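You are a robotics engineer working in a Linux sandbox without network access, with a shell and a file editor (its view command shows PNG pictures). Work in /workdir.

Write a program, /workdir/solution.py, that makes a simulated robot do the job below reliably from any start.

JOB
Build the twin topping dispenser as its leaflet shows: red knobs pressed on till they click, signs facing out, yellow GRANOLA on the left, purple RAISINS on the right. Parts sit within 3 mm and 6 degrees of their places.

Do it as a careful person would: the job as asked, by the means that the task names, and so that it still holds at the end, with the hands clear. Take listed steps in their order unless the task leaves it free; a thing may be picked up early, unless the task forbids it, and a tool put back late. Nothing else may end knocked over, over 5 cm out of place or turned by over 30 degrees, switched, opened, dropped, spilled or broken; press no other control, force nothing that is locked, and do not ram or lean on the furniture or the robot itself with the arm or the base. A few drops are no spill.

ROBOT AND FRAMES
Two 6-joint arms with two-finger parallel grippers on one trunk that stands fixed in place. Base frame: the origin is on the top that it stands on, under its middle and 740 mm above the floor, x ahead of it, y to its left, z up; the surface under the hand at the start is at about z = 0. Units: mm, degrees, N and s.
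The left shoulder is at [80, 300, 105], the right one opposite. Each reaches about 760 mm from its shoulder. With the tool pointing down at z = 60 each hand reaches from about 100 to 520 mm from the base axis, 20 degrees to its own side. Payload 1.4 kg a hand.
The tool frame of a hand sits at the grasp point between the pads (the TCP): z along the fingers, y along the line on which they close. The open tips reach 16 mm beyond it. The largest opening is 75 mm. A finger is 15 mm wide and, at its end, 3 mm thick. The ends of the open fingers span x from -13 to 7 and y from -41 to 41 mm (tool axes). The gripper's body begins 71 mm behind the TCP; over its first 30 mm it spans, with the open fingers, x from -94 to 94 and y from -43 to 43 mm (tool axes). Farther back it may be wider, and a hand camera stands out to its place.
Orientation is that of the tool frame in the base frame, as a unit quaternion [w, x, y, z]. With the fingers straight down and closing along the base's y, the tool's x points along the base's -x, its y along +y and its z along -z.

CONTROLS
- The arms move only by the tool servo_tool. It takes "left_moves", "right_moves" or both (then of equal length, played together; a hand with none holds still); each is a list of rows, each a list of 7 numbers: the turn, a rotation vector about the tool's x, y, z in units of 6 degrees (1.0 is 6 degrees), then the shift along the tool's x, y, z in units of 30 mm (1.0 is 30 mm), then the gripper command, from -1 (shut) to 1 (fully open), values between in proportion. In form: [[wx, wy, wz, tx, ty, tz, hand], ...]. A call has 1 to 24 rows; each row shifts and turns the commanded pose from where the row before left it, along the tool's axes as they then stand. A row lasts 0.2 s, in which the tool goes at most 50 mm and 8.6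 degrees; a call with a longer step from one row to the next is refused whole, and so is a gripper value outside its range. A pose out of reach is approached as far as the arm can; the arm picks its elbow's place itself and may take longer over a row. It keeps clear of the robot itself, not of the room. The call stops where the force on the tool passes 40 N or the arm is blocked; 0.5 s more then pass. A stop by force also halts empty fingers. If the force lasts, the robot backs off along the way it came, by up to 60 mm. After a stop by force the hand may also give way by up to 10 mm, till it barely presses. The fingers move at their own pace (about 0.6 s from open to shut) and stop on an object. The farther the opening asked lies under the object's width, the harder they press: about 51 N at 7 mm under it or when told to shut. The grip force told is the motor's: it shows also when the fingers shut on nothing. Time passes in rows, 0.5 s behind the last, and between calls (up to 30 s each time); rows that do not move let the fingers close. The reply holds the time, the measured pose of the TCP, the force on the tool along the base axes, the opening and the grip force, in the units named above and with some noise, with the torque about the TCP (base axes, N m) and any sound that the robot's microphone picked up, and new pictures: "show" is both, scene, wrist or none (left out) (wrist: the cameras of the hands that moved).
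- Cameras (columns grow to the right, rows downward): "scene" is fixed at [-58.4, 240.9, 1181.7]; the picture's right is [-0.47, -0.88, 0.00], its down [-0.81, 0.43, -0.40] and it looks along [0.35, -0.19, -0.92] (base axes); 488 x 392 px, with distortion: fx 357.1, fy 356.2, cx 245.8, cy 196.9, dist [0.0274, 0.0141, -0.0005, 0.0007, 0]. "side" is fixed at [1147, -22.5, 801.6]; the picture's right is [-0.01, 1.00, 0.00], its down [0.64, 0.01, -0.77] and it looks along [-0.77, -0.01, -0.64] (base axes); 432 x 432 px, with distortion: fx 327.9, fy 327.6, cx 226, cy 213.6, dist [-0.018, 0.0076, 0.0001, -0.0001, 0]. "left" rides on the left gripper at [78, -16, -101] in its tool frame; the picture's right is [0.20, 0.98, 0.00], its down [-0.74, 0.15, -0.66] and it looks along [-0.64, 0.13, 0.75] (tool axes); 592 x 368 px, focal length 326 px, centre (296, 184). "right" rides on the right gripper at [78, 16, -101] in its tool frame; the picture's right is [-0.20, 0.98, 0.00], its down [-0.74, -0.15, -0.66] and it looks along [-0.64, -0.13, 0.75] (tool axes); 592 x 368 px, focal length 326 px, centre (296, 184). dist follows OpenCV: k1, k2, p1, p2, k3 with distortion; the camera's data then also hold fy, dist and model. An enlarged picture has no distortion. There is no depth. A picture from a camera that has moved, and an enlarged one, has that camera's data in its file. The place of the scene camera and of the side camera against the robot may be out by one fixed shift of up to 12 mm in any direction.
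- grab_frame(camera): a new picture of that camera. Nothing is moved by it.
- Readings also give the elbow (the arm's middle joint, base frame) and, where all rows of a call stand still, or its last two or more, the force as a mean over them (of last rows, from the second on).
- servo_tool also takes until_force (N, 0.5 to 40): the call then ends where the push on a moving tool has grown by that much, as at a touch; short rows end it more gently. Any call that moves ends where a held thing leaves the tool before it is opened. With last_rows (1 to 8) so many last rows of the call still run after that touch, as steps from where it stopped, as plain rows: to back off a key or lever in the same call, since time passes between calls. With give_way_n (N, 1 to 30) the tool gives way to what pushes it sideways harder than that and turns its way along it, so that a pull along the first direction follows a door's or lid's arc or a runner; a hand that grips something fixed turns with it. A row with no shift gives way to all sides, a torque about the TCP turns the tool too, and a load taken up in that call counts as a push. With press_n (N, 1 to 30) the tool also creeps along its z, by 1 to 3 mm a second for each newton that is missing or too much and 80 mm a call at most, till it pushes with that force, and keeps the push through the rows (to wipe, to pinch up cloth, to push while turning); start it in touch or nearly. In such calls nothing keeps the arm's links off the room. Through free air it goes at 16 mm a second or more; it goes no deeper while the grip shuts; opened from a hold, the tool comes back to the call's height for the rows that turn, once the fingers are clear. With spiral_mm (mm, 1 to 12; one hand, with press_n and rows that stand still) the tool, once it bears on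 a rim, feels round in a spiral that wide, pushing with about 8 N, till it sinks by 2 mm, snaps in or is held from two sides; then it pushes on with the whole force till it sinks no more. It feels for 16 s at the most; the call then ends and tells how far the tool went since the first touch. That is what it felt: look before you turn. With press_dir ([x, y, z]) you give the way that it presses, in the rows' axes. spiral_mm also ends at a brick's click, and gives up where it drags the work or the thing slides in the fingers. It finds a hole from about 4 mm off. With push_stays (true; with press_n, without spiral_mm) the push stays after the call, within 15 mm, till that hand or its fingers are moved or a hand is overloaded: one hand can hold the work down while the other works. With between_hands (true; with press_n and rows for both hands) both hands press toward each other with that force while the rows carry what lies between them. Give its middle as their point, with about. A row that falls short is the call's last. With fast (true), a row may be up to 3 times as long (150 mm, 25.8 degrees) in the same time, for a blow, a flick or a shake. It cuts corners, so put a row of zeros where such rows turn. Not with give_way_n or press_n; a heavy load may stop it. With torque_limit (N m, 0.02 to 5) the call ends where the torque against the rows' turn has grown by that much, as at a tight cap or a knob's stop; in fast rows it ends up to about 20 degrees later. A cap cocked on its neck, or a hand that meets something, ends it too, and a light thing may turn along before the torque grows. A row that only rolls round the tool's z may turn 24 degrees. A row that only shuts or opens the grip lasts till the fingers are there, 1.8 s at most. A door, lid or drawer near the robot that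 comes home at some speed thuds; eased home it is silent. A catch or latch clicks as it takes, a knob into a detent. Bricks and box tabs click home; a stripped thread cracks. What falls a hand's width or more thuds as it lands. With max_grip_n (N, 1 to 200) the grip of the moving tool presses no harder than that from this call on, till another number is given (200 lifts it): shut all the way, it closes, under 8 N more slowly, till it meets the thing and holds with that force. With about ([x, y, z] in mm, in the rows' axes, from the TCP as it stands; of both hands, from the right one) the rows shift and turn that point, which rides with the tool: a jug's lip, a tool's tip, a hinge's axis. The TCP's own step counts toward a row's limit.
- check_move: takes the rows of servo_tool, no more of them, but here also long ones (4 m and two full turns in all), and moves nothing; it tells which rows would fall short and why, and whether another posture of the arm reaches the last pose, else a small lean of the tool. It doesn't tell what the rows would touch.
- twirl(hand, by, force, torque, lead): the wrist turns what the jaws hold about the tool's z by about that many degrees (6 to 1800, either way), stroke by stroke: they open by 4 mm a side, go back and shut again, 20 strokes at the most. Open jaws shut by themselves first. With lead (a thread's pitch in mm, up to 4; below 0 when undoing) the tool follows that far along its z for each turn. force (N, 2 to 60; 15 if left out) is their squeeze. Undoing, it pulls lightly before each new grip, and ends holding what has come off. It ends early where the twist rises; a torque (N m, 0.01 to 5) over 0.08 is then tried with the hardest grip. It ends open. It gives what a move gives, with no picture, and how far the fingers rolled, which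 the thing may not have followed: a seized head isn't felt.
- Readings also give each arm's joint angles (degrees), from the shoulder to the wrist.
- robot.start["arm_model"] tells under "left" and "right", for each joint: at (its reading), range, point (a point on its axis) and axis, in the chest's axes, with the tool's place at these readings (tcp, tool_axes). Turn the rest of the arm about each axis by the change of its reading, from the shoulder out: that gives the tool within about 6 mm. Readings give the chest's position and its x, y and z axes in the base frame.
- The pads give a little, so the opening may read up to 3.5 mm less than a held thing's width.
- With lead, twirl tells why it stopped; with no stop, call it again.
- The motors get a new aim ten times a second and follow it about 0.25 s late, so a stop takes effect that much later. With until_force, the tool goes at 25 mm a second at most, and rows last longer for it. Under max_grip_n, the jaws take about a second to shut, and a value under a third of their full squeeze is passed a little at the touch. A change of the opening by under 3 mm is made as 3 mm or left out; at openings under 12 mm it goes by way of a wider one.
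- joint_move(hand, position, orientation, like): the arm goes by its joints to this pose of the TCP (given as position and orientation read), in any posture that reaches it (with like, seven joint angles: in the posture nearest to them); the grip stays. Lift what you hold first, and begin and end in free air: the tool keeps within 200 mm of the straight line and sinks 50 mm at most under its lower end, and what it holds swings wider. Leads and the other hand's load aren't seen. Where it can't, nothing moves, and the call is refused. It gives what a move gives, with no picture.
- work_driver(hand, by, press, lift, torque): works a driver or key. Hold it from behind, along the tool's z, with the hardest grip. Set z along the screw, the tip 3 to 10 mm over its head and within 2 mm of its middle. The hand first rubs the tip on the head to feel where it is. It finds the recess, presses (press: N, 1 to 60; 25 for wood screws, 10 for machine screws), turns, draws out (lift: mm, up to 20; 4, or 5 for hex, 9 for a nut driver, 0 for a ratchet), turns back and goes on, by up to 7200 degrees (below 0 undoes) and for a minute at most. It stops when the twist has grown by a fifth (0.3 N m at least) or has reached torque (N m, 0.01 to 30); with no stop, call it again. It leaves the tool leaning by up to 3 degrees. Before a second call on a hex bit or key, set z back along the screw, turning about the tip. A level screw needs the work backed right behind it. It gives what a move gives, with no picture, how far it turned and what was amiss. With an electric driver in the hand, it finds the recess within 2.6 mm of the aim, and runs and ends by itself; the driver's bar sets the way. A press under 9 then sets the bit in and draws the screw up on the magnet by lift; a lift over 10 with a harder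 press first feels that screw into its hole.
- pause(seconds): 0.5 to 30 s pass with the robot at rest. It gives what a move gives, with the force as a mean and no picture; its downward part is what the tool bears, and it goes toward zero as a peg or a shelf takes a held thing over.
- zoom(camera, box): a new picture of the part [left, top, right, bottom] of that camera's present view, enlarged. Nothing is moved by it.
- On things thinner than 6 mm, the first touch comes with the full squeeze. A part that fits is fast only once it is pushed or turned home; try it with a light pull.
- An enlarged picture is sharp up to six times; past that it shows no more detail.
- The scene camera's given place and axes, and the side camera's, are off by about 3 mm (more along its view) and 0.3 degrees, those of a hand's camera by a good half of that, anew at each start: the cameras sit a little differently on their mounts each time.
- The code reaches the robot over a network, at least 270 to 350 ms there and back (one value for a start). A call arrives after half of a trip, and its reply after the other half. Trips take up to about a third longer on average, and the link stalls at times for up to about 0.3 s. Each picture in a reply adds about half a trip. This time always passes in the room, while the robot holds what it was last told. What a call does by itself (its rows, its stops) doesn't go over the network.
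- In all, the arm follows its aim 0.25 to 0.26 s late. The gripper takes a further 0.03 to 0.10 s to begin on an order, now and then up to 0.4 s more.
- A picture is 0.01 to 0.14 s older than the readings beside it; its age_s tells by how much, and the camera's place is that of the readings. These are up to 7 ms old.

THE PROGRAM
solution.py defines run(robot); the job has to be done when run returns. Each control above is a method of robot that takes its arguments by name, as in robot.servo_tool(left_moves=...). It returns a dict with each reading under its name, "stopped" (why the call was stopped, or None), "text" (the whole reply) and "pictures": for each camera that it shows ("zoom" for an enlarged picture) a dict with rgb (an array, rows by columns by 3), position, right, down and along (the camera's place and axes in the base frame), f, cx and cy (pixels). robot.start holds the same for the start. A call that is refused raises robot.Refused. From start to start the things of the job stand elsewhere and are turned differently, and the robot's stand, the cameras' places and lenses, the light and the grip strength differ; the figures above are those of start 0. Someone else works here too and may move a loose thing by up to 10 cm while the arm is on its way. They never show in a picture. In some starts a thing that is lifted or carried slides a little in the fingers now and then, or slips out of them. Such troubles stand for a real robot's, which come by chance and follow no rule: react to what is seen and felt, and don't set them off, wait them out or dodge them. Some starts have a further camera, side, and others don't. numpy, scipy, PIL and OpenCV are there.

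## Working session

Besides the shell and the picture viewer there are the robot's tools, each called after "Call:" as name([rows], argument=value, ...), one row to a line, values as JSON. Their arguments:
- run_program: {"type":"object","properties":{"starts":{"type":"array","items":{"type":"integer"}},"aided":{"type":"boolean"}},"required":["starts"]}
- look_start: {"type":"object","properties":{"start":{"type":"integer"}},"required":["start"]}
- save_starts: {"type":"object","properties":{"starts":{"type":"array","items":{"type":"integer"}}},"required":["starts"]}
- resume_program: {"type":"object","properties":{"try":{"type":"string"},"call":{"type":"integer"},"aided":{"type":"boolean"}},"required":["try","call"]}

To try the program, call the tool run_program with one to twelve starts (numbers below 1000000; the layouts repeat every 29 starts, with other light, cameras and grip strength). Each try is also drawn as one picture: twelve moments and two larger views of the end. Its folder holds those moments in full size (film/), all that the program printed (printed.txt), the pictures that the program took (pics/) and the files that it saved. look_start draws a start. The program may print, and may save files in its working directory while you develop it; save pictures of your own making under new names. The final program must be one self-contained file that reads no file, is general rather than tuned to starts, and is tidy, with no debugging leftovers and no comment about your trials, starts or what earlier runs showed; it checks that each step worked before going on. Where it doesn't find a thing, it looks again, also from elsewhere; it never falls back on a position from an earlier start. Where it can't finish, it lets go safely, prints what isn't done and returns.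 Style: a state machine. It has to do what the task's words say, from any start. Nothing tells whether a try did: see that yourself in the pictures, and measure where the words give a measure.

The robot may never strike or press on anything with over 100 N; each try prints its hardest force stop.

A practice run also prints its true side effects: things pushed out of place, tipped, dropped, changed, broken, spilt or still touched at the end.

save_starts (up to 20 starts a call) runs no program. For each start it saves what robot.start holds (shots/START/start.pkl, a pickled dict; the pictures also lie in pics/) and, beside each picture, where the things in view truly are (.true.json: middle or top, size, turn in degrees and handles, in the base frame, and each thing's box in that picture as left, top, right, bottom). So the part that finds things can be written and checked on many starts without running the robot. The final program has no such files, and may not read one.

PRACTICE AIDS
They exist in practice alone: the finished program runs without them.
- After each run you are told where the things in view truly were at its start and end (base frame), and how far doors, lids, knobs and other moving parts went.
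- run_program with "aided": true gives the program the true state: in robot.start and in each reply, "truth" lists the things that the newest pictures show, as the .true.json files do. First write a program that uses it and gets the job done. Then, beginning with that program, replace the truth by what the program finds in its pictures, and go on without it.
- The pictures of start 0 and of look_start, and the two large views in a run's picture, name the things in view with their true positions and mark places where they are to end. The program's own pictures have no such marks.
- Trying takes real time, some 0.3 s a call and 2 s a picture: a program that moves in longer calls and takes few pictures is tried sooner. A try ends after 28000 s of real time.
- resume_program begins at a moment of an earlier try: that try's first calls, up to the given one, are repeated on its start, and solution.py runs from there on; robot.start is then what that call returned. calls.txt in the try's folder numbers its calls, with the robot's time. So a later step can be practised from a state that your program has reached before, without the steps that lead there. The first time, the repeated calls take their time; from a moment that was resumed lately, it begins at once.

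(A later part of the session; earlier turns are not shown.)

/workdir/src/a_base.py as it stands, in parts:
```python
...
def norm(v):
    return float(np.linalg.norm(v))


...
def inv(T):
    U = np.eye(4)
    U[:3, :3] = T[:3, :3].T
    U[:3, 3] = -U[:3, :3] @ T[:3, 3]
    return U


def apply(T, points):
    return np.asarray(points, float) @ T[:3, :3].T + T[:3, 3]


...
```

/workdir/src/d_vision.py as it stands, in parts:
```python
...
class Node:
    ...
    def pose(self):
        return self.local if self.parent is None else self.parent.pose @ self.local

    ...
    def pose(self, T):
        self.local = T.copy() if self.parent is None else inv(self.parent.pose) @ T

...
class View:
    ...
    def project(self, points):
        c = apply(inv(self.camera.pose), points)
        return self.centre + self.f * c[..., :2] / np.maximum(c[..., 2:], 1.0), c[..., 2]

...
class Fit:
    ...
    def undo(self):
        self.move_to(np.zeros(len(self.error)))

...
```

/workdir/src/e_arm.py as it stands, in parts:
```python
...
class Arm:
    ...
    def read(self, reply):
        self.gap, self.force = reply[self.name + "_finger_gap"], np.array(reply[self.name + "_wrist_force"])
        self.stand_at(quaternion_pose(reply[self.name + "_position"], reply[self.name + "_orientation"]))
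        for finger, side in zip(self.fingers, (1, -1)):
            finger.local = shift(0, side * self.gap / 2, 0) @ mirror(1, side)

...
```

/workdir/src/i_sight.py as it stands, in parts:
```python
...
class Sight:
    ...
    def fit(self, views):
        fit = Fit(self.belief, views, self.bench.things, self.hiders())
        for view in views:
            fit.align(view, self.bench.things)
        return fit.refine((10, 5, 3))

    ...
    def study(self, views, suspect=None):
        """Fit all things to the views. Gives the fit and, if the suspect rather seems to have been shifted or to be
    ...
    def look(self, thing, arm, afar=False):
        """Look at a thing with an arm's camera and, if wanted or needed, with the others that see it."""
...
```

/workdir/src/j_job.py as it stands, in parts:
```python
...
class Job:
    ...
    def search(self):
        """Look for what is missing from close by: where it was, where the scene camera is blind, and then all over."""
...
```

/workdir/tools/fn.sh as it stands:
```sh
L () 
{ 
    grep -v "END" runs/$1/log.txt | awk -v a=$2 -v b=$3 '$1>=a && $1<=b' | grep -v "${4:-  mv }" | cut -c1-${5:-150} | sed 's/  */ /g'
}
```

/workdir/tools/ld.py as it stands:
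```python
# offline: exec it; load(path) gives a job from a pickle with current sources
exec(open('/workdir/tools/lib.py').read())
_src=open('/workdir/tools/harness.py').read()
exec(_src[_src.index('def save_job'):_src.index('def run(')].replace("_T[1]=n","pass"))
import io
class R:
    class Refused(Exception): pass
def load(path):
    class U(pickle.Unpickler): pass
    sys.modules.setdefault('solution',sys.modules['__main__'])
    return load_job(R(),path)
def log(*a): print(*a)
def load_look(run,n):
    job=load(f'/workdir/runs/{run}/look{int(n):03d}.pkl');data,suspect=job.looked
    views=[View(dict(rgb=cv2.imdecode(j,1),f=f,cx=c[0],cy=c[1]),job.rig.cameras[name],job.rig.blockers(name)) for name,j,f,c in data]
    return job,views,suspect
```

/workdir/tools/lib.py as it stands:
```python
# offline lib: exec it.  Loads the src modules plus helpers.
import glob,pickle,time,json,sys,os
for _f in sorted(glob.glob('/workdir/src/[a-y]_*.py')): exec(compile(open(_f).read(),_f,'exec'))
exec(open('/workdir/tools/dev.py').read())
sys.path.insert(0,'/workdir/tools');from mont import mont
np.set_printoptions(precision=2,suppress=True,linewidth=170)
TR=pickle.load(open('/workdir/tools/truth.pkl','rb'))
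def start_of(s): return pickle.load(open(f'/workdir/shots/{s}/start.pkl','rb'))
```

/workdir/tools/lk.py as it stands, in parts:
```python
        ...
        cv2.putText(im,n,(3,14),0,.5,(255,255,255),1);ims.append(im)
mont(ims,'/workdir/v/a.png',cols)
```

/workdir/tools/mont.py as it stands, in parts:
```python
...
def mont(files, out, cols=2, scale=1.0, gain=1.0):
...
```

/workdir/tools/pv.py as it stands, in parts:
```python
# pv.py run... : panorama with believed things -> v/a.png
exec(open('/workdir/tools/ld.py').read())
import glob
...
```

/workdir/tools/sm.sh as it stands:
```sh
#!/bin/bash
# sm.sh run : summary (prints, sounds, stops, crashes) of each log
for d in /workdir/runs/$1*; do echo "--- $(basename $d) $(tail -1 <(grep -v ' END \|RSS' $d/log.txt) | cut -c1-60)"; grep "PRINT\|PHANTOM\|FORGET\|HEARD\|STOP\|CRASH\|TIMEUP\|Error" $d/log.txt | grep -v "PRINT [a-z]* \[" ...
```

Call:
run_program(starts=[29,36,38,41,49,33,46,54], aided=true)

```text
start 29: the program ran to its end; ended at 1155 s after 622 calls; force stops 0; side effects: td wheel0 on the floor; picture: runs/031_start29/film.png
truly, at the start (base frame, mm): dispenser stand middle [334.0, 2.0, 54.0], turned -93.0 degrees; catch pan middle [353.0, 309.0, 11.0], turned -80.0 degrees; black chute middle [279.0, 196.0, 19.0], turned -69.0 degrees; wheel housing middle [104.0, 75.0, 20.0], turned 23.0 degrees; paddle wheel middle [492.0, 72.0, 21.0], turned -90.0 degrees; clear hopper middle [575.0, 398.0, 53.0], turned -156.0 degrees; granola sign middle [458.0, -7.0, 22.0], turned -102.0 degrees; hopper cover middle [485.0, 195.0, 16.0], turned -90.0 degrees; catch pan middle [406.0, -384.0, 11.0], turned -153.0 degrees; black chute middle [239.0, -218.0, 19.0], turned 164.0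 degrees; wheel housing middle [323.0, -189.0, 20.0], turned 87.0 degrees; paddle wheel middle [480.0, -104.0, 21.0], turned -87.0 degrees; clear hopper middle [620.0, -384.0, 53.0], turned 120.0 degrees; raisins sign middle [509.0, -19.0, 22.0], turned -102.0 degrees; hopper cover middle [485.0, -215.0, 16.0], turned -90.0 degrees; red knob middle [138.0, 177.0, 15.0], turned 55.0 degrees
truly, at the end (base frame, mm): dispenser stand middle [334.0, 2.0, 54.0], turned -93.0 degrees; catch pan middle [311.0, 70.0, 21.0], turned -93.0 degrees; black chute middle [331.0, -64.0, 76.0], turned -60.0 degrees; wheel housing middle [338.0, 68.0, 115.0], turned 87.0 degrees; paddle wheel middle [-877.0, -520.0, -719.0], turned -127.0 degrees; clear hopper middle [575.0, 398.0, 53.0], turned -156.0 degrees; granola sign middle [458.0, -7.0, 22.0], turned -102.0 degrees; hopper cover middle [485.0, 195.0, 16.0], turned -90.0 degrees; catch pan middle [304.0, -62.0, 21.0], turned -93.0 degrees; black chute middle [337.0, 68.0, 76.0], turned -136.0 degrees; wheel housing middle [330.0, -64.0, 115.0], turned 87.0 degrees; paddle wheel middle [329.0, 68.0, 127.0], turned -93.0 degrees; clear hopper middle [620.0, -384.0, 53.0], turned 120.0 degrees; raisins sign middle [509.0, -19.0, 22.0], turned -102.0 degrees; hopper cover middle [485.0, -215.0, 16.0], turned -90.0 degrees; red knob middle [138.0, 177.0, 15.0], turned 55.0 degrees
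placed 7 cpu 154 calls 622

start 36: the program ran to its end; ended at 1541 s after 968 calls; force stops 0; side effects: td knob0 is still touched; picture: runs/031_start36/film.png
truly, at the start (base frame, mm): dispenser stand middle [267.0, -58.0, 54.0], turned -83.0 degrees; catch pan middle [256.0, 312.0, 11.0], turned -17.0 degrees; black chute middle [144.0, 128.0, 19.0], turned 179.0 degrees; wheel housing middle [33.0, 122.0, 20.0], turned 98.0 degrees; paddle wheel middle [450.0, 14.0, 21.0], turned -109.0 degrees; clear hopper middle [517.0, 269.0, 53.0], turned -74.0 degrees; granola sign middle [403.0, -77.0, 22.0], turned -95.0 degrees; hopper cover middle [334.0, 157.0, 16.0], turned -90.0 degrees; catch pan middle [358.0, -515.0, 11.0], turned -90.0 degrees; black chute middle [2.0, -167.0, 19.0], turned 93.0 degrees; wheel housing middle [203.0, -276.0, 20.0], turned 152.0 degrees; paddle wheel middle [447.0, -166.0, 21.0], turned -91.0 degrees; clear hopper middle [550.0, -401.0, 53.0], turned -112.0 degrees; raisins sign middle [455.0, -82.0, 22.0], turned -95.0 degrees; hopper cover middle [448.0, -260.0, 16.0], turned -90.0 degrees; red knob middle [66.0, -74.0, 15.0], turned 25.0 degrees
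truly, at the end (base frame, mm): dispenser stand middle [274.0, -60.0, 54.0], turned -81.0 degrees; catch pan middle [237.0, 2.0, 21.0], turned -81.0 degrees; black chute middle [283.0, -127.0, 76.0], turned 113.0 degrees; wheel housing middle [264.0, 5.0, 115.0], turned -80.0 degrees; paddle wheel middle [256.0, 3.0, 127.0], turned -80.0 degrees; clear hopper middle [517.0, 269.0, 53.0], turned -74.0 degrees; granola sign middle [403.0, -77.0, 22.0], turned -95.0 degrees; hopper cover middle [334.0, 157.0, 16.0], turned -90.0 degrees; catch pan middle [269.0, -127.0, 25.0], turned -83.0 degrees; black chute middle [264.0, 6.0, 76.0], turned -166.0 degrees; wheel housing middle [56.0, -150.0, 20.0], turned -70.0 degrees; paddle wheel middle [215.0, -571.0, 411.0], turned -112.0 degrees; clear hopper middle [550.0, -401.0, 53.0], turned -112.0 degrees; raisins sign middle [455.0, -82.0, 22.0], turned -95.0 degrees; hopper cover middle [448.0, -260.0, 16.0], turned -90.0 degrees; red knob middle [218.0, -592.0, 448.0], turned 138.0 degrees
placed 8 cpu 144 calls 968

start 38: the program ran to its end; ended at 1043 s after 738 calls; force stops 0; side effects: none; picture: runs/031_start38/film.png
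truly, at the start (base frame, mm): dispenser stand middle [306.0, -353.0, 54.0], turned 87.0 degrees; catch pan middle [308.0, 55.0, 11.0], turned -82.0 degrees; black chute middle [228.0, -145.0, 19.0], turned 49.0 degrees; wheel housing middle [82.0, -109.0, 20.0], turned -75.0 degrees; paddle wheel middle [452.0, -210.0, 21.0], turned -84.0 degrees; clear hopper middle [594.0, 32.0, 53.0], turned -83.0 degrees; granola sign middle [426.0, -292.0, 22.0], turned -93.0 degrees; hopper cover middle [463.0, -107.0, 16.0], turned 0.0 degrees; catch pan middle [216.0, -752.0, 11.0], turned 170.0 degrees; black chute middle [116.0, -592.0, 19.0], turned 178.0 degrees; wheel housing middle [158.0, -370.0, 20.0], turned -105.0 degrees; paddle wheel middle [456.0, -456.0, 21.0], turned -72.0 degrees; clear hopper middle [607.0, -664.0, 53.0], turned -126.0 degrees; raisins sign middle [478.0, -295.0, 22.0], turned -93.0 degrees; hopper cover middle [399.0, -581.0, 16.0], turned -112.0 degrees; red knob middle [255.0, -41.0, 15.0], turned -81.0 degrees
truly, at the end (base frame, mm): dispenser stand middle [306.0, -353.0, 54.0], turned 87.0 degrees; catch pan middle [337.0, -289.0, 21.0], turned 87.0 degrees; black chute middle [301.0, -419.0, 76.0], turned 17.0 degrees; wheel housing middle [311.0, -287.0, 115.0], turned -93.0 degrees; paddle wheel middle [320.0, -288.0, 127.0], turned 87.0 degrees; clear hopper middle [594.0, 32.0, 53.0], turned -83.0 degrees; granola sign middle [426.0, -292.0, 22.0], turned -93.0 degrees; hopper cover middle [463.0, -107.0, 16.0], turned 0.0 degrees; catch pan middle [329.0, -420.0, 21.0], turned 87.0 degrees; black chute middle [309.0, -287.0, 76.0], turned -109.0 degrees; wheel housing middle [302.0, -418.0, 115.0], turned 86.0 degrees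; paddle wheel middle [312.0, -419.0, 127.0], turned 86.0 degrees; clear hopper middle [607.0, -664.0, 53.0], turned -126.0 degrees; raisins sign middle [478.0, -295.0, 22.0], turned -93.0 degrees; hopper cover middle [399.0, -581.0, 16.0], turned -112.0 degrees; red knob middle [363.0, -291.0, 127.0], turned -93.0 degrees
placed 9 cpu 100 calls 738

start 41: the program ran to its end; ended at 468 s after 375 calls; force stops 0; side effects: none; picture: runs/031_start41/film.png
truly, at the start (base frame, mm): dispenser stand middle [223.0, 82.0, 54.0], turned -18.0 degrees; catch pan middle [332.0, 398.0, 11.0], turned -98.0 degrees; black chute middle [109.0, 449.0, 19.0], turned -70.0 degrees; wheel housing middle [199.0, 339.0, 20.0], turned 105.0 degrees; paddle wheel middle [371.0, 287.0, 21.0], turned -64.0 degrees; clear hopper middle [635.0, 430.0, 53.0], turned 79.0 degrees; granola sign middle [410.0, 77.0, 22.0], turned -85.0 degrees; hopper cover middle [485.0, 295.0, 16.0], turned -90.0 degrees; catch pan middle [401.0, -325.0, 11.0], turned -54.0 degrees; black chute middle [216.0, -260.0, 19.0], turned 170.0 degrees; wheel housing middle [313.0, -100.0, 20.0], turned 152.0 degrees; paddle wheel middle [439.0, -8.0, 21.0], turned -83.0 degrees; clear hopper middle [616.0, -281.0, 53.0], turned -31.0 degrees; raisins sign middle [461.0, 82.0, 22.0], turned -85.0 degrees; hopper cover middle [473.0, -159.0, 16.0], turned 1.0 degrees; red knob middle [145.0, 251.0, 15.0], turned -47.0 degrees
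truly, at the end (base frame, mm): dispenser stand middle [223.0, 82.0, 54.0], turned -18.0 degrees; catch pan middle [190.0, -82.0, 11.0], turned -90.0 degrees; black chute middle [109.0, 449.0, 19.0], turned -70.0 degrees; wheel housing middle [199.0, 339.0, 20.0], turned 105.0 degrees; paddle wheel middle [371.0, 287.0, 21.0], turned -64.0 degrees; clear hopper middle [635.0, 430.0, 53.0], turned 79.0 degrees; granola sign middle [410.0, 77.0, 22.0], turned -85.0 degrees; hopper cover middle [485.0, 295.0, 16.0], turned -90.0 degrees; catch pan middle [152.0, 76.0, 21.0], turned -16.0 degrees; black chute middle [216.0, -260.0, 19.0], turned 170.0 degrees; wheel housing middle [313.0, -100.0, 20.0], turned 152.0 degrees; paddle wheel middle [439.0, -8.0, 21.0], turned -83.0 degrees; clear hopper middle [616.0, -281.0, 53.0], turned -31.0 degrees; raisins sign middle [461.0, 82.0, 22.0], turned -85.0 degrees; hopper cover middle [473.0, -159.0, 16.0], turned 1.0 degrees; red knob middle [145.0, 251.0, 15.0], turned -47.0 degrees
placed 1 cpu 61 calls 375

start 49: the program ran to its end; ended at 1370 s after 931 calls; force stops 0; side effects: none; picture: runs/031_start49/film.png
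truly, at the start (base frame, mm): dispenser stand middle [332.0, 129.0, 54.0], turned -88.0 degrees; catch pan middle [378.0, 473.0, 11.0], turned 18.0 degrees; black chute middle [155.0, 180.0, 19.0], turned 149.0 degrees; wheel housing middle [322.0, 341.0, 20.0], turned 84.0 degrees; paddle wheel middle [494.0, 190.0, 21.0], turned -108.0 degrees; clear hopper middle [603.0, 451.0, 53.0], turned 67.0 degrees; granola sign middle [461.0, 92.0, 22.0], turned -93.0 degrees; hopper cover middle [482.0, 304.0, 16.0], turned -87.0 degrees; catch pan middle [227.0, -282.0, 11.0], turned 178.0 degrees; black chute middle [331.0, -152.0, 19.0], turned 95.0 degrees; wheel housing middle [173.0, 75.0, 20.0], turned -118.0 degrees; paddle wheel middle [417.0, -43.0, 21.0], turned -92.0 degrees; clear hopper middle [512.0, -351.0, 53.0], turned -152.0 degrees; raisins sign middle [513.0, 89.0, 22.0], turned -93.0 degrees; hopper cover middle [433.0, -140.0, 16.0], turned -84.0 degrees; red knob middle [220.0, 411.0, 15.0], turned -127.0 degrees
truly, at the end (base frame, mm): dispenser stand middle [332.0, 129.0, 54.0], turned -88.0 degrees; catch pan middle [308.0, 63.0, 21.0], turned -88.0 degrees; black chute middle [333.0, 62.0, 76.0], turned 169.0 degrees; wheel housing middle [329.0, 195.0, 115.0], turned 92.0 degrees; paddle wheel middle [319.0, 194.0, 127.0], turned -88.0 degrees; clear hopper middle [329.0, 63.0, 180.0], turned -88.0 degrees; granola sign middle [279.0, 195.0, 213.0], turned 91.0 degrees; hopper cover middle [329.0, 195.0, 241.0], turned -89.0 degrees; catch pan middle [303.0, 194.0, 21.0], turned -88.0 degrees; black chute middle [329.0, 195.0, 76.0], turned 157.0 degrees; wheel housing middle [334.0, 64.0, 115.0], turned -88.0 degrees; paddle wheel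 middle [323.0, 64.0, 127.0], turned -89.0 degrees; clear hopper middle [326.0, 195.0, 180.0], turned -89.0 degrees; raisins sign middle [283.0, 62.0, 213.0], turned -89.0 degrees; hopper cover middle [333.0, 64.0, 241.0], turned -88.0 degrees; red knob middle [276.0, 193.0, 127.0], turned -88.0 degrees
placed 16 cpu 101 calls 931

start 33: the program ran to its end; ended at 2007 s after 1485 calls; force stops 0; side effects: none; picture: runs/031_start33/film.png
truly, at the start (base frame, mm): dispenser stand middle [342.0, -323.0, 54.0], turned -94.0 degrees; catch pan middle [302.0, 66.0, 11.0], turned -61.0 degrees; black chute middle [165.0, -281.0, 19.0], turned -13.0 degrees; wheel housing middle [234.0, -97.0, 20.0], turned -37.0 degrees; paddle wheel middle [492.0, -212.0, 21.0], turned -89.0 degrees; clear hopper middle [534.0, 55.0, 53.0], turned 99.0 degrees; granola sign middle [460.0, -287.0, 22.0], turned -91.0 degrees; hopper cover middle [401.0, -105.0, 16.0], turned -167.0 degrees; catch pan middle [378.0, -700.0, 11.0], turned 115.0 degrees; black chute middle [213.0, -588.0, 19.0], turned 161.0 degrees; wheel housing middle [337.0, -534.0, 20.0], turned -154.0 degrees; paddle wheel middle [485.0, -410.0, 21.0], turned -90.0 degrees; clear hopper middle [591.0, -628.0, 53.0], turned -178.0 degrees; raisins sign middle [512.0, -288.0, 22.0], turned -91.0 degrees; hopper cover middle [493.0, -509.0, 16.0], turned -178.0 degrees; red knob middle [43.0, -140.0, 15.0], turned -47.0 degrees
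truly, at the end (base frame, mm): dispenser stand middle [342.0, -323.0, 54.0], turned -94.0 degrees; catch pan middle [311.0, -386.0, 21.0], turned -94.0 degrees; black chute middle [336.0, -389.0, 76.0], turned 74.0 degrees; wheel housing middle [338.0, -390.0, 115.0], turned -93.0 degrees; paddle wheel middle [329.0, -390.0, 127.0], turned -93.0 degrees; clear hopper middle [335.0, -389.0, 180.0], turned -93.0 degrees; granola sign middle [294.0, -255.0, 213.0], turned -93.0 degrees; hopper cover middle [401.0, -105.0, 16.0], turned -167.0 degrees; catch pan middle [319.0, -256.0, 21.0], turned -93.0 degrees; black chute middle [345.0, -256.0, 76.0], turned -136.0 degrees; wheel housing middle [345.0, -258.0, 115.0], turned -93.0 degrees; paddle wheel middle [334.0, -256.0, 127.0], turned -94.0 degrees; clear hopper middle [341.0, -257.0, 180.0], turned -93.0 degrees; raisins sign middle [201.0, 68.0, 2.0], turned 30.0 degrees; hopper cover middle [493.0, -509.0, 16.0], turned -178.0 degrees; red knob middle [291.0, -254.0, 126.0], turned 88.0 degrees
placed 13 cpu 298 calls 1485

start 46: the program ran to its end; ended at 2270 s after 1549 calls; force stops 0; side effects: none; picture: runs/031_start46/film.png
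truly, at the start (base frame, mm): dispenser stand middle [287.0, -4.0, 54.0], turned 87.0 degrees; catch pan middle [451.0, 339.0, 11.0], turned -177.0 degrees; black chute middle [202.0, 282.0, 19.0], turned -153.0 degrees; wheel housing middle [376.0, 197.0, 20.0], turned 132.0 degrees; paddle wheel middle [467.0, 104.0, 21.0], turned -89.0 degrees; clear hopper middle [598.0, 355.0, 53.0], turned -52.0 degrees; granola sign middle [468.0, -1.0, 22.0], turned -106.0 degrees; hopper cover middle [485.0, 195.0, 16.0], turned -90.0 degrees; catch pan middle [282.0, -380.0, 11.0], turned -75.0 degrees; black chute middle [119.0, 0.0, 19.0], turned -169.0 degrees; wheel housing middle [280.0, -255.0, 20.0], turned 19.0 degrees; paddle wheel middle [488.0, -98.0, 21.0], turned -94.0 degrees; clear hopper middle [525.0, -361.0, 53.0], turned -97.0 degrees; raisins sign middle [518.0, -16.0, 22.0], turned -106.0 degrees; hopper cover middle [443.0, -215.0, 16.0], turned 96.0 degrees; red knob middle [183.0, 175.0, 15.0], turned 92.0 degrees
truly, at the end (base frame, mm): dispenser stand middle [286.0, -4.0, 54.0], turned 87.0 degrees; catch pan middle [316.0, 62.0, 21.0], turned 88.0 degrees; black chute middle [288.0, 62.0, 76.0], turned 146.0 degrees; wheel housing middle [284.0, -70.0, 115.0], turned 87.0 degrees; paddle wheel middle [295.0, -72.0, 127.0], turned 88.0 degrees; clear hopper middle [288.0, -71.0, 180.0], turned 87.0 degrees; granola sign middle [335.0, -74.0, 213.0], turned 87.0 degrees; hopper cover middle [485.0, 195.0, 16.0], turned -90.0 degrees; catch pan middle [310.0, -71.0, 21.0], turned 87.0 degrees; black chute middle [283.0, -69.0, 76.0], turned 172.0 degrees; wheel housing middle [291.0, 62.0, 120.0], turned 87.0 degrees; paddle wheel middle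 [304.0, 62.0, 130.0], turned 99.0 degrees; clear hopper middle [415.0, 314.0, 53.0], turned 173.0 degrees; raisins sign middle [308.0, -213.0, 2.0], turned 70.0 degrees; hopper cover middle [443.0, -215.0, 16.0], turned 96.0 degrees; red knob middle [338.0, -74.0, 127.0], turned 87.0 degrees
placed 13 cpu 264 calls 1549

start 54: the program ran to its end; ended at 1106 s after 686 calls; force stops 1, the hardest at 43 N; side effects: none; picture: runs/031_start54/film.png
truly, at the start (base frame, mm): dispenser stand middle [323.0, 77.0, 54.0], turned -90.0 degrees; catch pan middle [327.0, 467.0, 11.0], turned 58.0 degrees; black chute middle [154.0, 384.0, 19.0], turned -62.0 degrees; wheel housing middle [284.0, 344.0, 20.0], turned 128.0 degrees; paddle wheel middle [477.0, 198.0, 21.0], turned -102.0 degrees; clear hopper middle [564.0, 485.0, 53.0], turned -63.0 degrees; granola sign middle [459.0, 97.0, 22.0], turned -98.0 degrees; hopper cover middle [403.0, 314.0, 16.0], turned -171.0 degrees; catch pan middle [328.0, -341.0, 11.0], turned 172.0 degrees; black chute middle [139.0, 26.0, 19.0], turned 84.0 degrees; wheel housing middle [123.0, -146.0, 20.0], turned 166.0 degrees; paddle wheel middle [462.0, 4.0, 21.0], turned -95.0 degrees; clear hopper middle [565.0, -194.0, 53.0], turned -124.0 degrees; raisins sign middle [510.0, 90.0, 22.0], turned -98.0 degrees; hopper cover middle [302.0, -143.0, 16.0], turned 7.0 degrees; red knob middle [222.0, 259.0, 15.0], turned 158.0 degrees
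truly, at the end (base frame, mm): dispenser stand middle [323.0, 77.0, 54.0], turned -90.0 degrees; catch pan middle [297.0, 10.0, 21.0], turned -90.0 degrees; black chute middle [322.0, 143.0, 76.0], turned -134.0 degrees; wheel housing middle [323.0, 143.0, 115.0], turned 90.0 degrees; paddle wheel middle [312.0, 142.0, 127.0], turned -90.0 degrees; clear hopper middle [564.0, 485.0, 53.0], turned -63.0 degrees; granola sign middle [459.0, 97.0, 22.0], turned -98.0 degrees; hopper cover middle [403.0, 314.0, 16.0], turned -171.0 degrees; catch pan middle [297.0, 143.0, 21.0], turned -90.0 degrees; black chute middle [325.0, 10.0, 76.0], turned 98.0 degrees; wheel housing middle [311.0, 11.0, 130.0], turned -90.0 degrees; paddle wheel middle [294.0, 11.0, 127.0], turned -117.0 degrees; clear hopper middle [565.0, -194.0, 53.0], turned -124.0 degrees; raisins sign middle [510.0, 90.0, 22.0], turned -98.0 degrees; hopper cover middle [302.0, -143.0, 16.0], turned 7.0 degrees; red knob middle [269.0, 142.0, 127.0], turned 90.0 degrees
placed 10 cpu 51 calls 686
```

```bash
cd /workdir
tools/sm.sh 031 200 | sed 's/[0-9]* \(pan\|chute\|housing\|wheel\|hopper\|cover\|granola\|raisins\) [01]: [^|]*|//g' | sed 's/the move stopped: stopped in//g;s/isn.t where it was/LOST/g' | cut -c1-1150
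```

```text
--- 031_start29 1154.4 c622    mv r n36 lag [-0.3 -0.2 -0.2  2.8  1.7  4.3] 
        544 grasp: the fingers shut to 47.8 mm| 570 FORGET wheel [485.3 72.8 20.4]| 619 thud, thud| 623 ADD wheel [ 243.5 -596.5 20.3] 0.77 PHANTOM?| 642 approach: the wheel LOST| 642 FORGET wheel [ 233.3 -589.2 20.3]| 816 ADD wheel [ 681.9 -803.7 20.3] 0.74 PHANTOM?| 821 confirm: the wheel LOST| 821 FORGET wheel [ 678.6 -818.2 20.3]| 991 ADD wheel [ 477.6 -599.8 20.3] 0.80 PHANTOM?| 996 confirm: the wheel LOST| 996 FORGET wheel [ 511.4 -601.9 20.3]|1054 ADD wheel [ 72.6 -582.1 20.3] 0.74 PHANTOM?|1058 confirm: the wheel LOST|1058 FORGET wheel [ 75.0 -603.1 20.3]|1064 ADD wheel [ 197.9 -597.7 20.3] 0.73 PHANTOM?|1075 confirm: the wheel LOST|1075 FORGET wheel [ 198.0 -597.9 20.3]|1093 ADD wheel [ 291.9 -646.2 20.3] 0.75 PHANTOM?|1097 confirm: the wheel LOST|1097 FORGET wheel [ 309.1 -660.1 20.3]|1139 not done: wheel and the steps that follow|
--- 031_start33 2007.2 c1485    mv r n17 lag [-0.1 -0.4 -0.8  0.6 -1.7  1.7]
 127 grasp: the right arm is held back|          888 snap|1034 snap|1550 withdraw: the raisins doesn't go in|1745 withdraw: the raisins doesn't go in|1785 line_up: the hopper seems out of its seat|1814 FORGET raisins [194.9 101.9 19.2]|1903 choose: no hand can bring the raisins to its place|1926 choose: no hand can bring the raisins to its place|1926 choose: no hand can bring the raisins to its place|1926 choose: no hand can bring the raisins to its place|1926 choose: no hand can bring the raisins to its place|1926 choose: no hand can bring the raisins to its place|1926 choose: no hand can bring the raisins to its place|1926 choose: no hand can bring the raisins to its place|1926 choose: no hand can bring the raisins to its place|1926 choose: no hand can bring the raisins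 to its place|1926 choose: no hand can bring the raisins to its place|1926 choose: no hand can bring the raisins to its place|1926 choose: no hand can bring the raisins to its place|1926 choose: no hand can bring the raisins to its place|1926 not done: raisins and the steps that follow|
--- 031_start36 1541.0 c968    mv r n16 lag [ 0.1  0.2  0.2 -3.4  2.4 -0.2] 
    349 grasp: the move stopped: out of reach| 351 back_off: the move stopped: out of reach| 353 back_off: the move stopped: out of reach|  501 approach: the housing LOST| 501 FORGET housing [ 189.6 -261.7 20.0]|     935 withdraw: the knob doesn't go in| 939 back_off: the right arm is held back| 945 back_off: the right arm is held back| 971 FORGET stand [258.8 -51.6 54.1]|1004 carry: the right arm is held back|1049 carry: the right arm is held back|1063 survey: the left arm is held back|1087 lay_aside: the right arm is held back|1110 lay_aside: the right arm is held back|1114 back_off: the right arm is held back|1117 back_off: the right arm is held back|1145 lay_aside: the right arm is held back|1176 lay_aside: the right arm is held back|1205 lay_aside: the right arm is held back|1231 lay_aside: the right arm is held back|1257 lay_aside: the right arm is held back|1290 lay_aside: the right arm is held back|1316 lay_aside: the right arm is held back|1340 lay_aside: the right arm is held back|1372 FORGET knob [137.4 -55.1 23.1]|1461 carry: the right arm is held back|1491 carry: the right arm is held back|1522 carry: the right arm is h
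--- 031_start38 1042.9 c738    mv r n17 lag [-0.6 -0.1  0.2 -2.3  2.4  3.5] 
         885 snap| 900 choose: no hand can bring the knob to its place| 923 FORGET knob [754.6 -86.6 14.5]| 939 choose: no hand can bring the knob to its place| 951 choose: no hand can bring the knob to its place| 951 choose: no hand can bring the knob to its place| 951 choose: no hand can bring the knob to its place| 951 choose: no hand can bring the knob to its place| 951 choose: no hand can bring the knob to its place| 951 choose: no hand can bring the knob to its place| 951 choose: no hand can bring the knob to its place| 951 choose: no hand can bring the knob to its place| 951 choose: no hand can bring the knob to its place| 951 choose: no hand can bring the knob to its place| 951 choose: no hand can bring the knob to its place| 951 choose: no hand can bring the knob to its place| 951 choose: no hand can bring the knob to its place| 951 choose: no hand can bring the knob to its place| 951 choose: no hand can bring the knob to its place| 951 not done: knob and the steps that follow|
--- 031_start41  467.8 c375    mv r n17 lag [ 0.4 -0.2  0.1 -1.1 -2.2 -1.1] 
  333 STOP stopped in row 1 (right hand): the held thing left the tool; the commanded pose is now the measured | 333 carry:  row 1 (right hand): the held thing left the tool; the commanded pose | 333 FORGET pan [190.5 -79.0 26.9]| 366 choose: no hand can bring the pan to its place| 378 choose: no hand can bring the pan to its place| 378 choose: no hand can bring the pan to its place| 378 choose: no hand can bring the pan to its place| 378 choose: no hand can bring the pan to its place| 378 choose: no hand can bring the pan to its place| 378 choose: no hand can bring the pan to its place| 378 choose: no hand can bring the pan to its place|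 378 choose: no hand can bring the pan to its place| 378 choose: no hand can bring the pan to its place| 378 choose: no hand can bring the pan to its place| 378 choose: no hand can bring the pan to its place| 378 choose: no hand can bring the pan to its place| 378 choose: no hand can bring the pan to its place| 378 choose: no hand can bring the pan to its place| 378 choose: no hand can bring the pan to its place| 378 not done: pan and the steps that follow|
--- 031_start46 2269.4 c1549 PRINT give_up: the left arm is held back
  235 confirm: the housing LOST| 235 FORGET housing [ 279.1 -244.8 20.0]| 287 approach: the left arm is held back| 333 approach: the left arm is held back|       775 grasp: the fingers shut to 0.0 mm| 789 survey: the left arm is held back| 803 FORGET wheel [ 496.3 -110.9 20.4]| 850 STOP stopped in row 5 (right hand): the held thing left the tool; the commanded pose is now the measured | 850 carry:  row 5 (right hand): the held thing left the tool; the commanded pose | 850 FORGET wheel [151.3 -63.8 69.9]| 1135 snap|1280 snap|1469 approach: the left arm is held back|1854 line_up: the raisins doesn't come into line|2051 withdraw: the raisins doesn't go in|2061 survey: the left arm is held back|2092 FORGET raisins [ 301.3 -222.0 19.0]|2109 survey: the left arm is held back|2132 choose: no hand can bring the raisins to its place|2146 choose: no hand can bring the raisins to its place|2146 choose: no hand can bring the raisins to its place|2146 choose: no hand can bring the raisins to its place|2146 choose: no hand can bring the raisins to its place|2146 choose: no hand can bring the raisins to its place|2146 choose: no hand can bring the
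--- 031_start49 1369.7 c931    mv r n21 lag [-0.2 -0.0 -0.2  0.9 -1.8 -2.3] 
 107 confirm: the knob LOST| 107 FORGET knob [203.2 -89.1 14.5]|  235 STOP stopped in row 8 (left hand): the held thing left the tool; the commanded pose is now the measured o| 235 carry:  row 8 (left hand): the held thing left the tool; the commanded pose i| 235 FORGET pan [467.6 479.7 260.9]|        773 snap| 887 snap| 1334 the raisins may not sit well, and no hand gets at it|
--- 031_start54 1105.9 c686    mv r n17 lag [-2.0  1.2 -0.5  6.4  9.0  6.9] 
 9 ADD pan [ 336.2 -365.5 10.8] 1.23 PHANTOM?|         709 snap| 836 STOP stopped in row 5 (left hand): the force on the tool passed its limit at 43 N (the readings are from | 836 snap| 836 press:  row 5 (left hand): the force on the tool passed its limit at 43 N (th| 839 recover: the left arm is held back| 848 back_off: the left arm is held back| 857 back_off: the left arm is held back| 872 survey: the move stopped: out of reach| 887 survey: the right arm is held back| 894 back_off: the right arm is held back| 905 back_off: the right arm is held back| 915 back_off: the right arm is held back| 917 back_off: the move stopped: out of reach| 928 survey: the right arm is held back| 931 back_off: the right arm is held back| 935 back_off: the right arm is held back| 938 back_off: the right arm is held back| 942 back_off: the right arm is held back| 943 survey: the right arm is held back| 947 back_off: the right arm is held back| 950 back_off: the right arm is held back| 955 survey: the right arm is held back| 958 back_off: the right arm is held back| 962 back_off: the right arm is held back| 965 back_off: the right arm is held back| 969 b
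```

```bash
cd /workdir && . tools/fn.sh; L 031_start29 520 572 xxx 120 | tail -22; grep -h "LETTER" runs/031_start{49,33,46}/log.txt | sed 's/np.float64//g' | cut -c1-110; grep "raisins 1:" runs/031_start49/log.txt | cut -c1-150
```

```text
 527.4 c354 == approach wheel right st 1 cost 1.6 w 44 [ 0.0 0.0 44.0] [0.0 0.0 3.0] cpu 37
 532.5 c355 mv r n7 lag [-0.3 0.5 0.3 0.9 0.1 -2.7] F [-1.2 -0.3 -0.6] gap 61.8
 532.5 c356 look71 ri 0.1s d [-0.0 -0.0 -0.0 0.0 0.0 0.0] *0/0.00 hop 403/0.33
 532.5 c358 look72 ri+sc+si 0.3s d [-0.0 0.0 0.2 -0.1 0.1 0.0] *363/0.57 lea 190/0.28 sta 285/0.47 hop 403/0.33
 537.0 c359 mv r n9 lag [-0.6 0.7 0.0 1.1 -1.0 -3.4] F [-2.5 -1.6 -0.3] gap 61.8
 538.1 c360 mv r n1 lag [ 0.0 -0.1 -0.2 0.6 0.7 0.4] F [ 2.4 2.1 -0.4] gap 61.8
 538.1 c361 look73 ri 0.1s d [-0.0 -0.0 -0.0 -0.1 0.1 0.0] *137/0.62 sta 49/0.54 hop 390/0.33
 538.1 c361 == grasp wheel right st 1 cost 1.6 w 44 [ 0.0 0.0 44.0] [0.0 0.0 3.0] cpu 38
 540.2 c362 mv r n3 lag [-0.1 -0.3 -0.0 -0.1 1.4 0.2] F [ 0.5 -0.1 -0.2] gap 61.8
 541.8 c363 mv r n4 lag [-0.0 -0.3 -0.0 0.0 1.0 0.4] F [-1.0 -0.8 -0.5] gap 61.8
 542.8 c364 mv r n1 lag [ 0.3 -0.0 -0.1 0.0 0.4 0.5] F [-1.0 -0.5 -0.6] gap 61.8
 544.4 c365 mv r n1 lag [ 0.2 -0.1 0.2 0.2 0.5 2.8] F [1.3 0.4 1.0] gap 47.8
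 544.4 c365 PRINT grasp: the fingers shut to 47.8 mm
 544.4 c365 == recover wheel right st 1 cost 1.6 w 44 [ 0.0 0.0 44.0] [0.0 0.0 3.0] cpu 38
 545.4 c366 mv r n1 lag [-0.0 0.0 -0.1 1.7 -0.9 -0.2] F [2.4 0.6 0.2] gap 47.8
 547.3 c367 mv r n5 lag [ 0.5 -0.6 0.0 3.4 -0.7 4.0] F [ 0.7 0.9 -1.5] gap 47.8
 547.3 c367 == survey cpu 38
 557.8 c369 mv l n44 lag [-0.2 -0.5 0.4 -3.0 -3.7 -3.1] F [-2.8 1.5 5.6] gap 67.0
 570.6 c372 mv r n51 lag [-0.2 -0.2 -0.2 -1.0 0.9 -0.5] F [-1.0 -0.8 1.8] gap 47.8
 570.6 c381 FORGET wheel [485.3 72.8 20.4]
 570.6 c381 == choose cpu 40
 570.6 c381 == search cpu 40
1068.5 c692   LETTER ((-1.0), (19.076751708984375)) yaw 87 true -93.0
1074.7 c696   LETTER ((1.0), (34.93305786132811)) yaw 91 true -93.0
1202.5 c772   LETTER ((1.0), (12.840227050781266)) yaw 89 true -91.0
1214.4 c776   LETTER ((-1.0), (43.89810668945313)) yaw -91 true -91.0
1903.7 c1400   LETTER ((-1.0), (-4.869434814453143)) yaw -149 true 30.0
1590.4 c998   LETTER ((-1.0), (31.241931152343795)) yaw -106 true -106.0
1593.5 c1000   LETTER ((1.0), (42.91344116210945)) yaw 74 true -106.0
2132.5 c1438   LETTER ((1.0), (-1.0990686035156614)) yaw 70 true 70.0
1131.3 c747 PRINT raisins 1: [ 0.3 -0.1 -0.9 -0.5  0.1  0.0] TRUE [-0.8 -0.6  0. ] yaw -1 tilt 0
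1334.4 c903 PRINT raisins 1: [-0.9 -0.4 -0.8  0.5 -0.4  4.0] TRUE [-0.8 -0.6  0. ] yaw -1 tilt 0
```

```bash
cd /workdir && cat > /tmp/s.py <<'E'
exec(open('/workdir/tools/ld.py').read())
ims=[]
for f in sorted(glob.glob('runs/03[01]_start*/log.txt')):
    run=f.split('/')[1];last=None
    for l in open(f):
        m=re.search(r' look(\d+) ',l)
        if m: last=m[1]
        if 'LETTER' in l:
            job,views,s=load_look(run,last);fit,ch=job.sight.study(views,s)
            if ch is not None: fit.undo();s.local=s.local@ch;job.sight.fit(views)
            v=views[0];face=np.sign(apply(inv(s.pose),v.camera.pose[:3,3])[1])
            g=np.array([[(x,2*face,z) for x in np.arange(-25,25,.25)*-face] for z in np.arange(36,0,-.25)])
            p=v.project(apply(s.pose,g))[0].astype(np.float32);im=cv2.remap(v.rgb,p,None,cv2.INTER_LINEAR)
            e=apply(inv(s.pose),v.camera.pose[:3,3]);cv2.putText(im,'%s %d'%(run[9:],norm(e)),(3,14),0,.5,(255,255,255),1);ims.append(im)
            pickle.dump(ims,open('/tmp/signs.pkl','wb'))
mont(ims,'/workdir/v/a.png',7)
E
python /tmp/s.py
```

```text
(no output)
```

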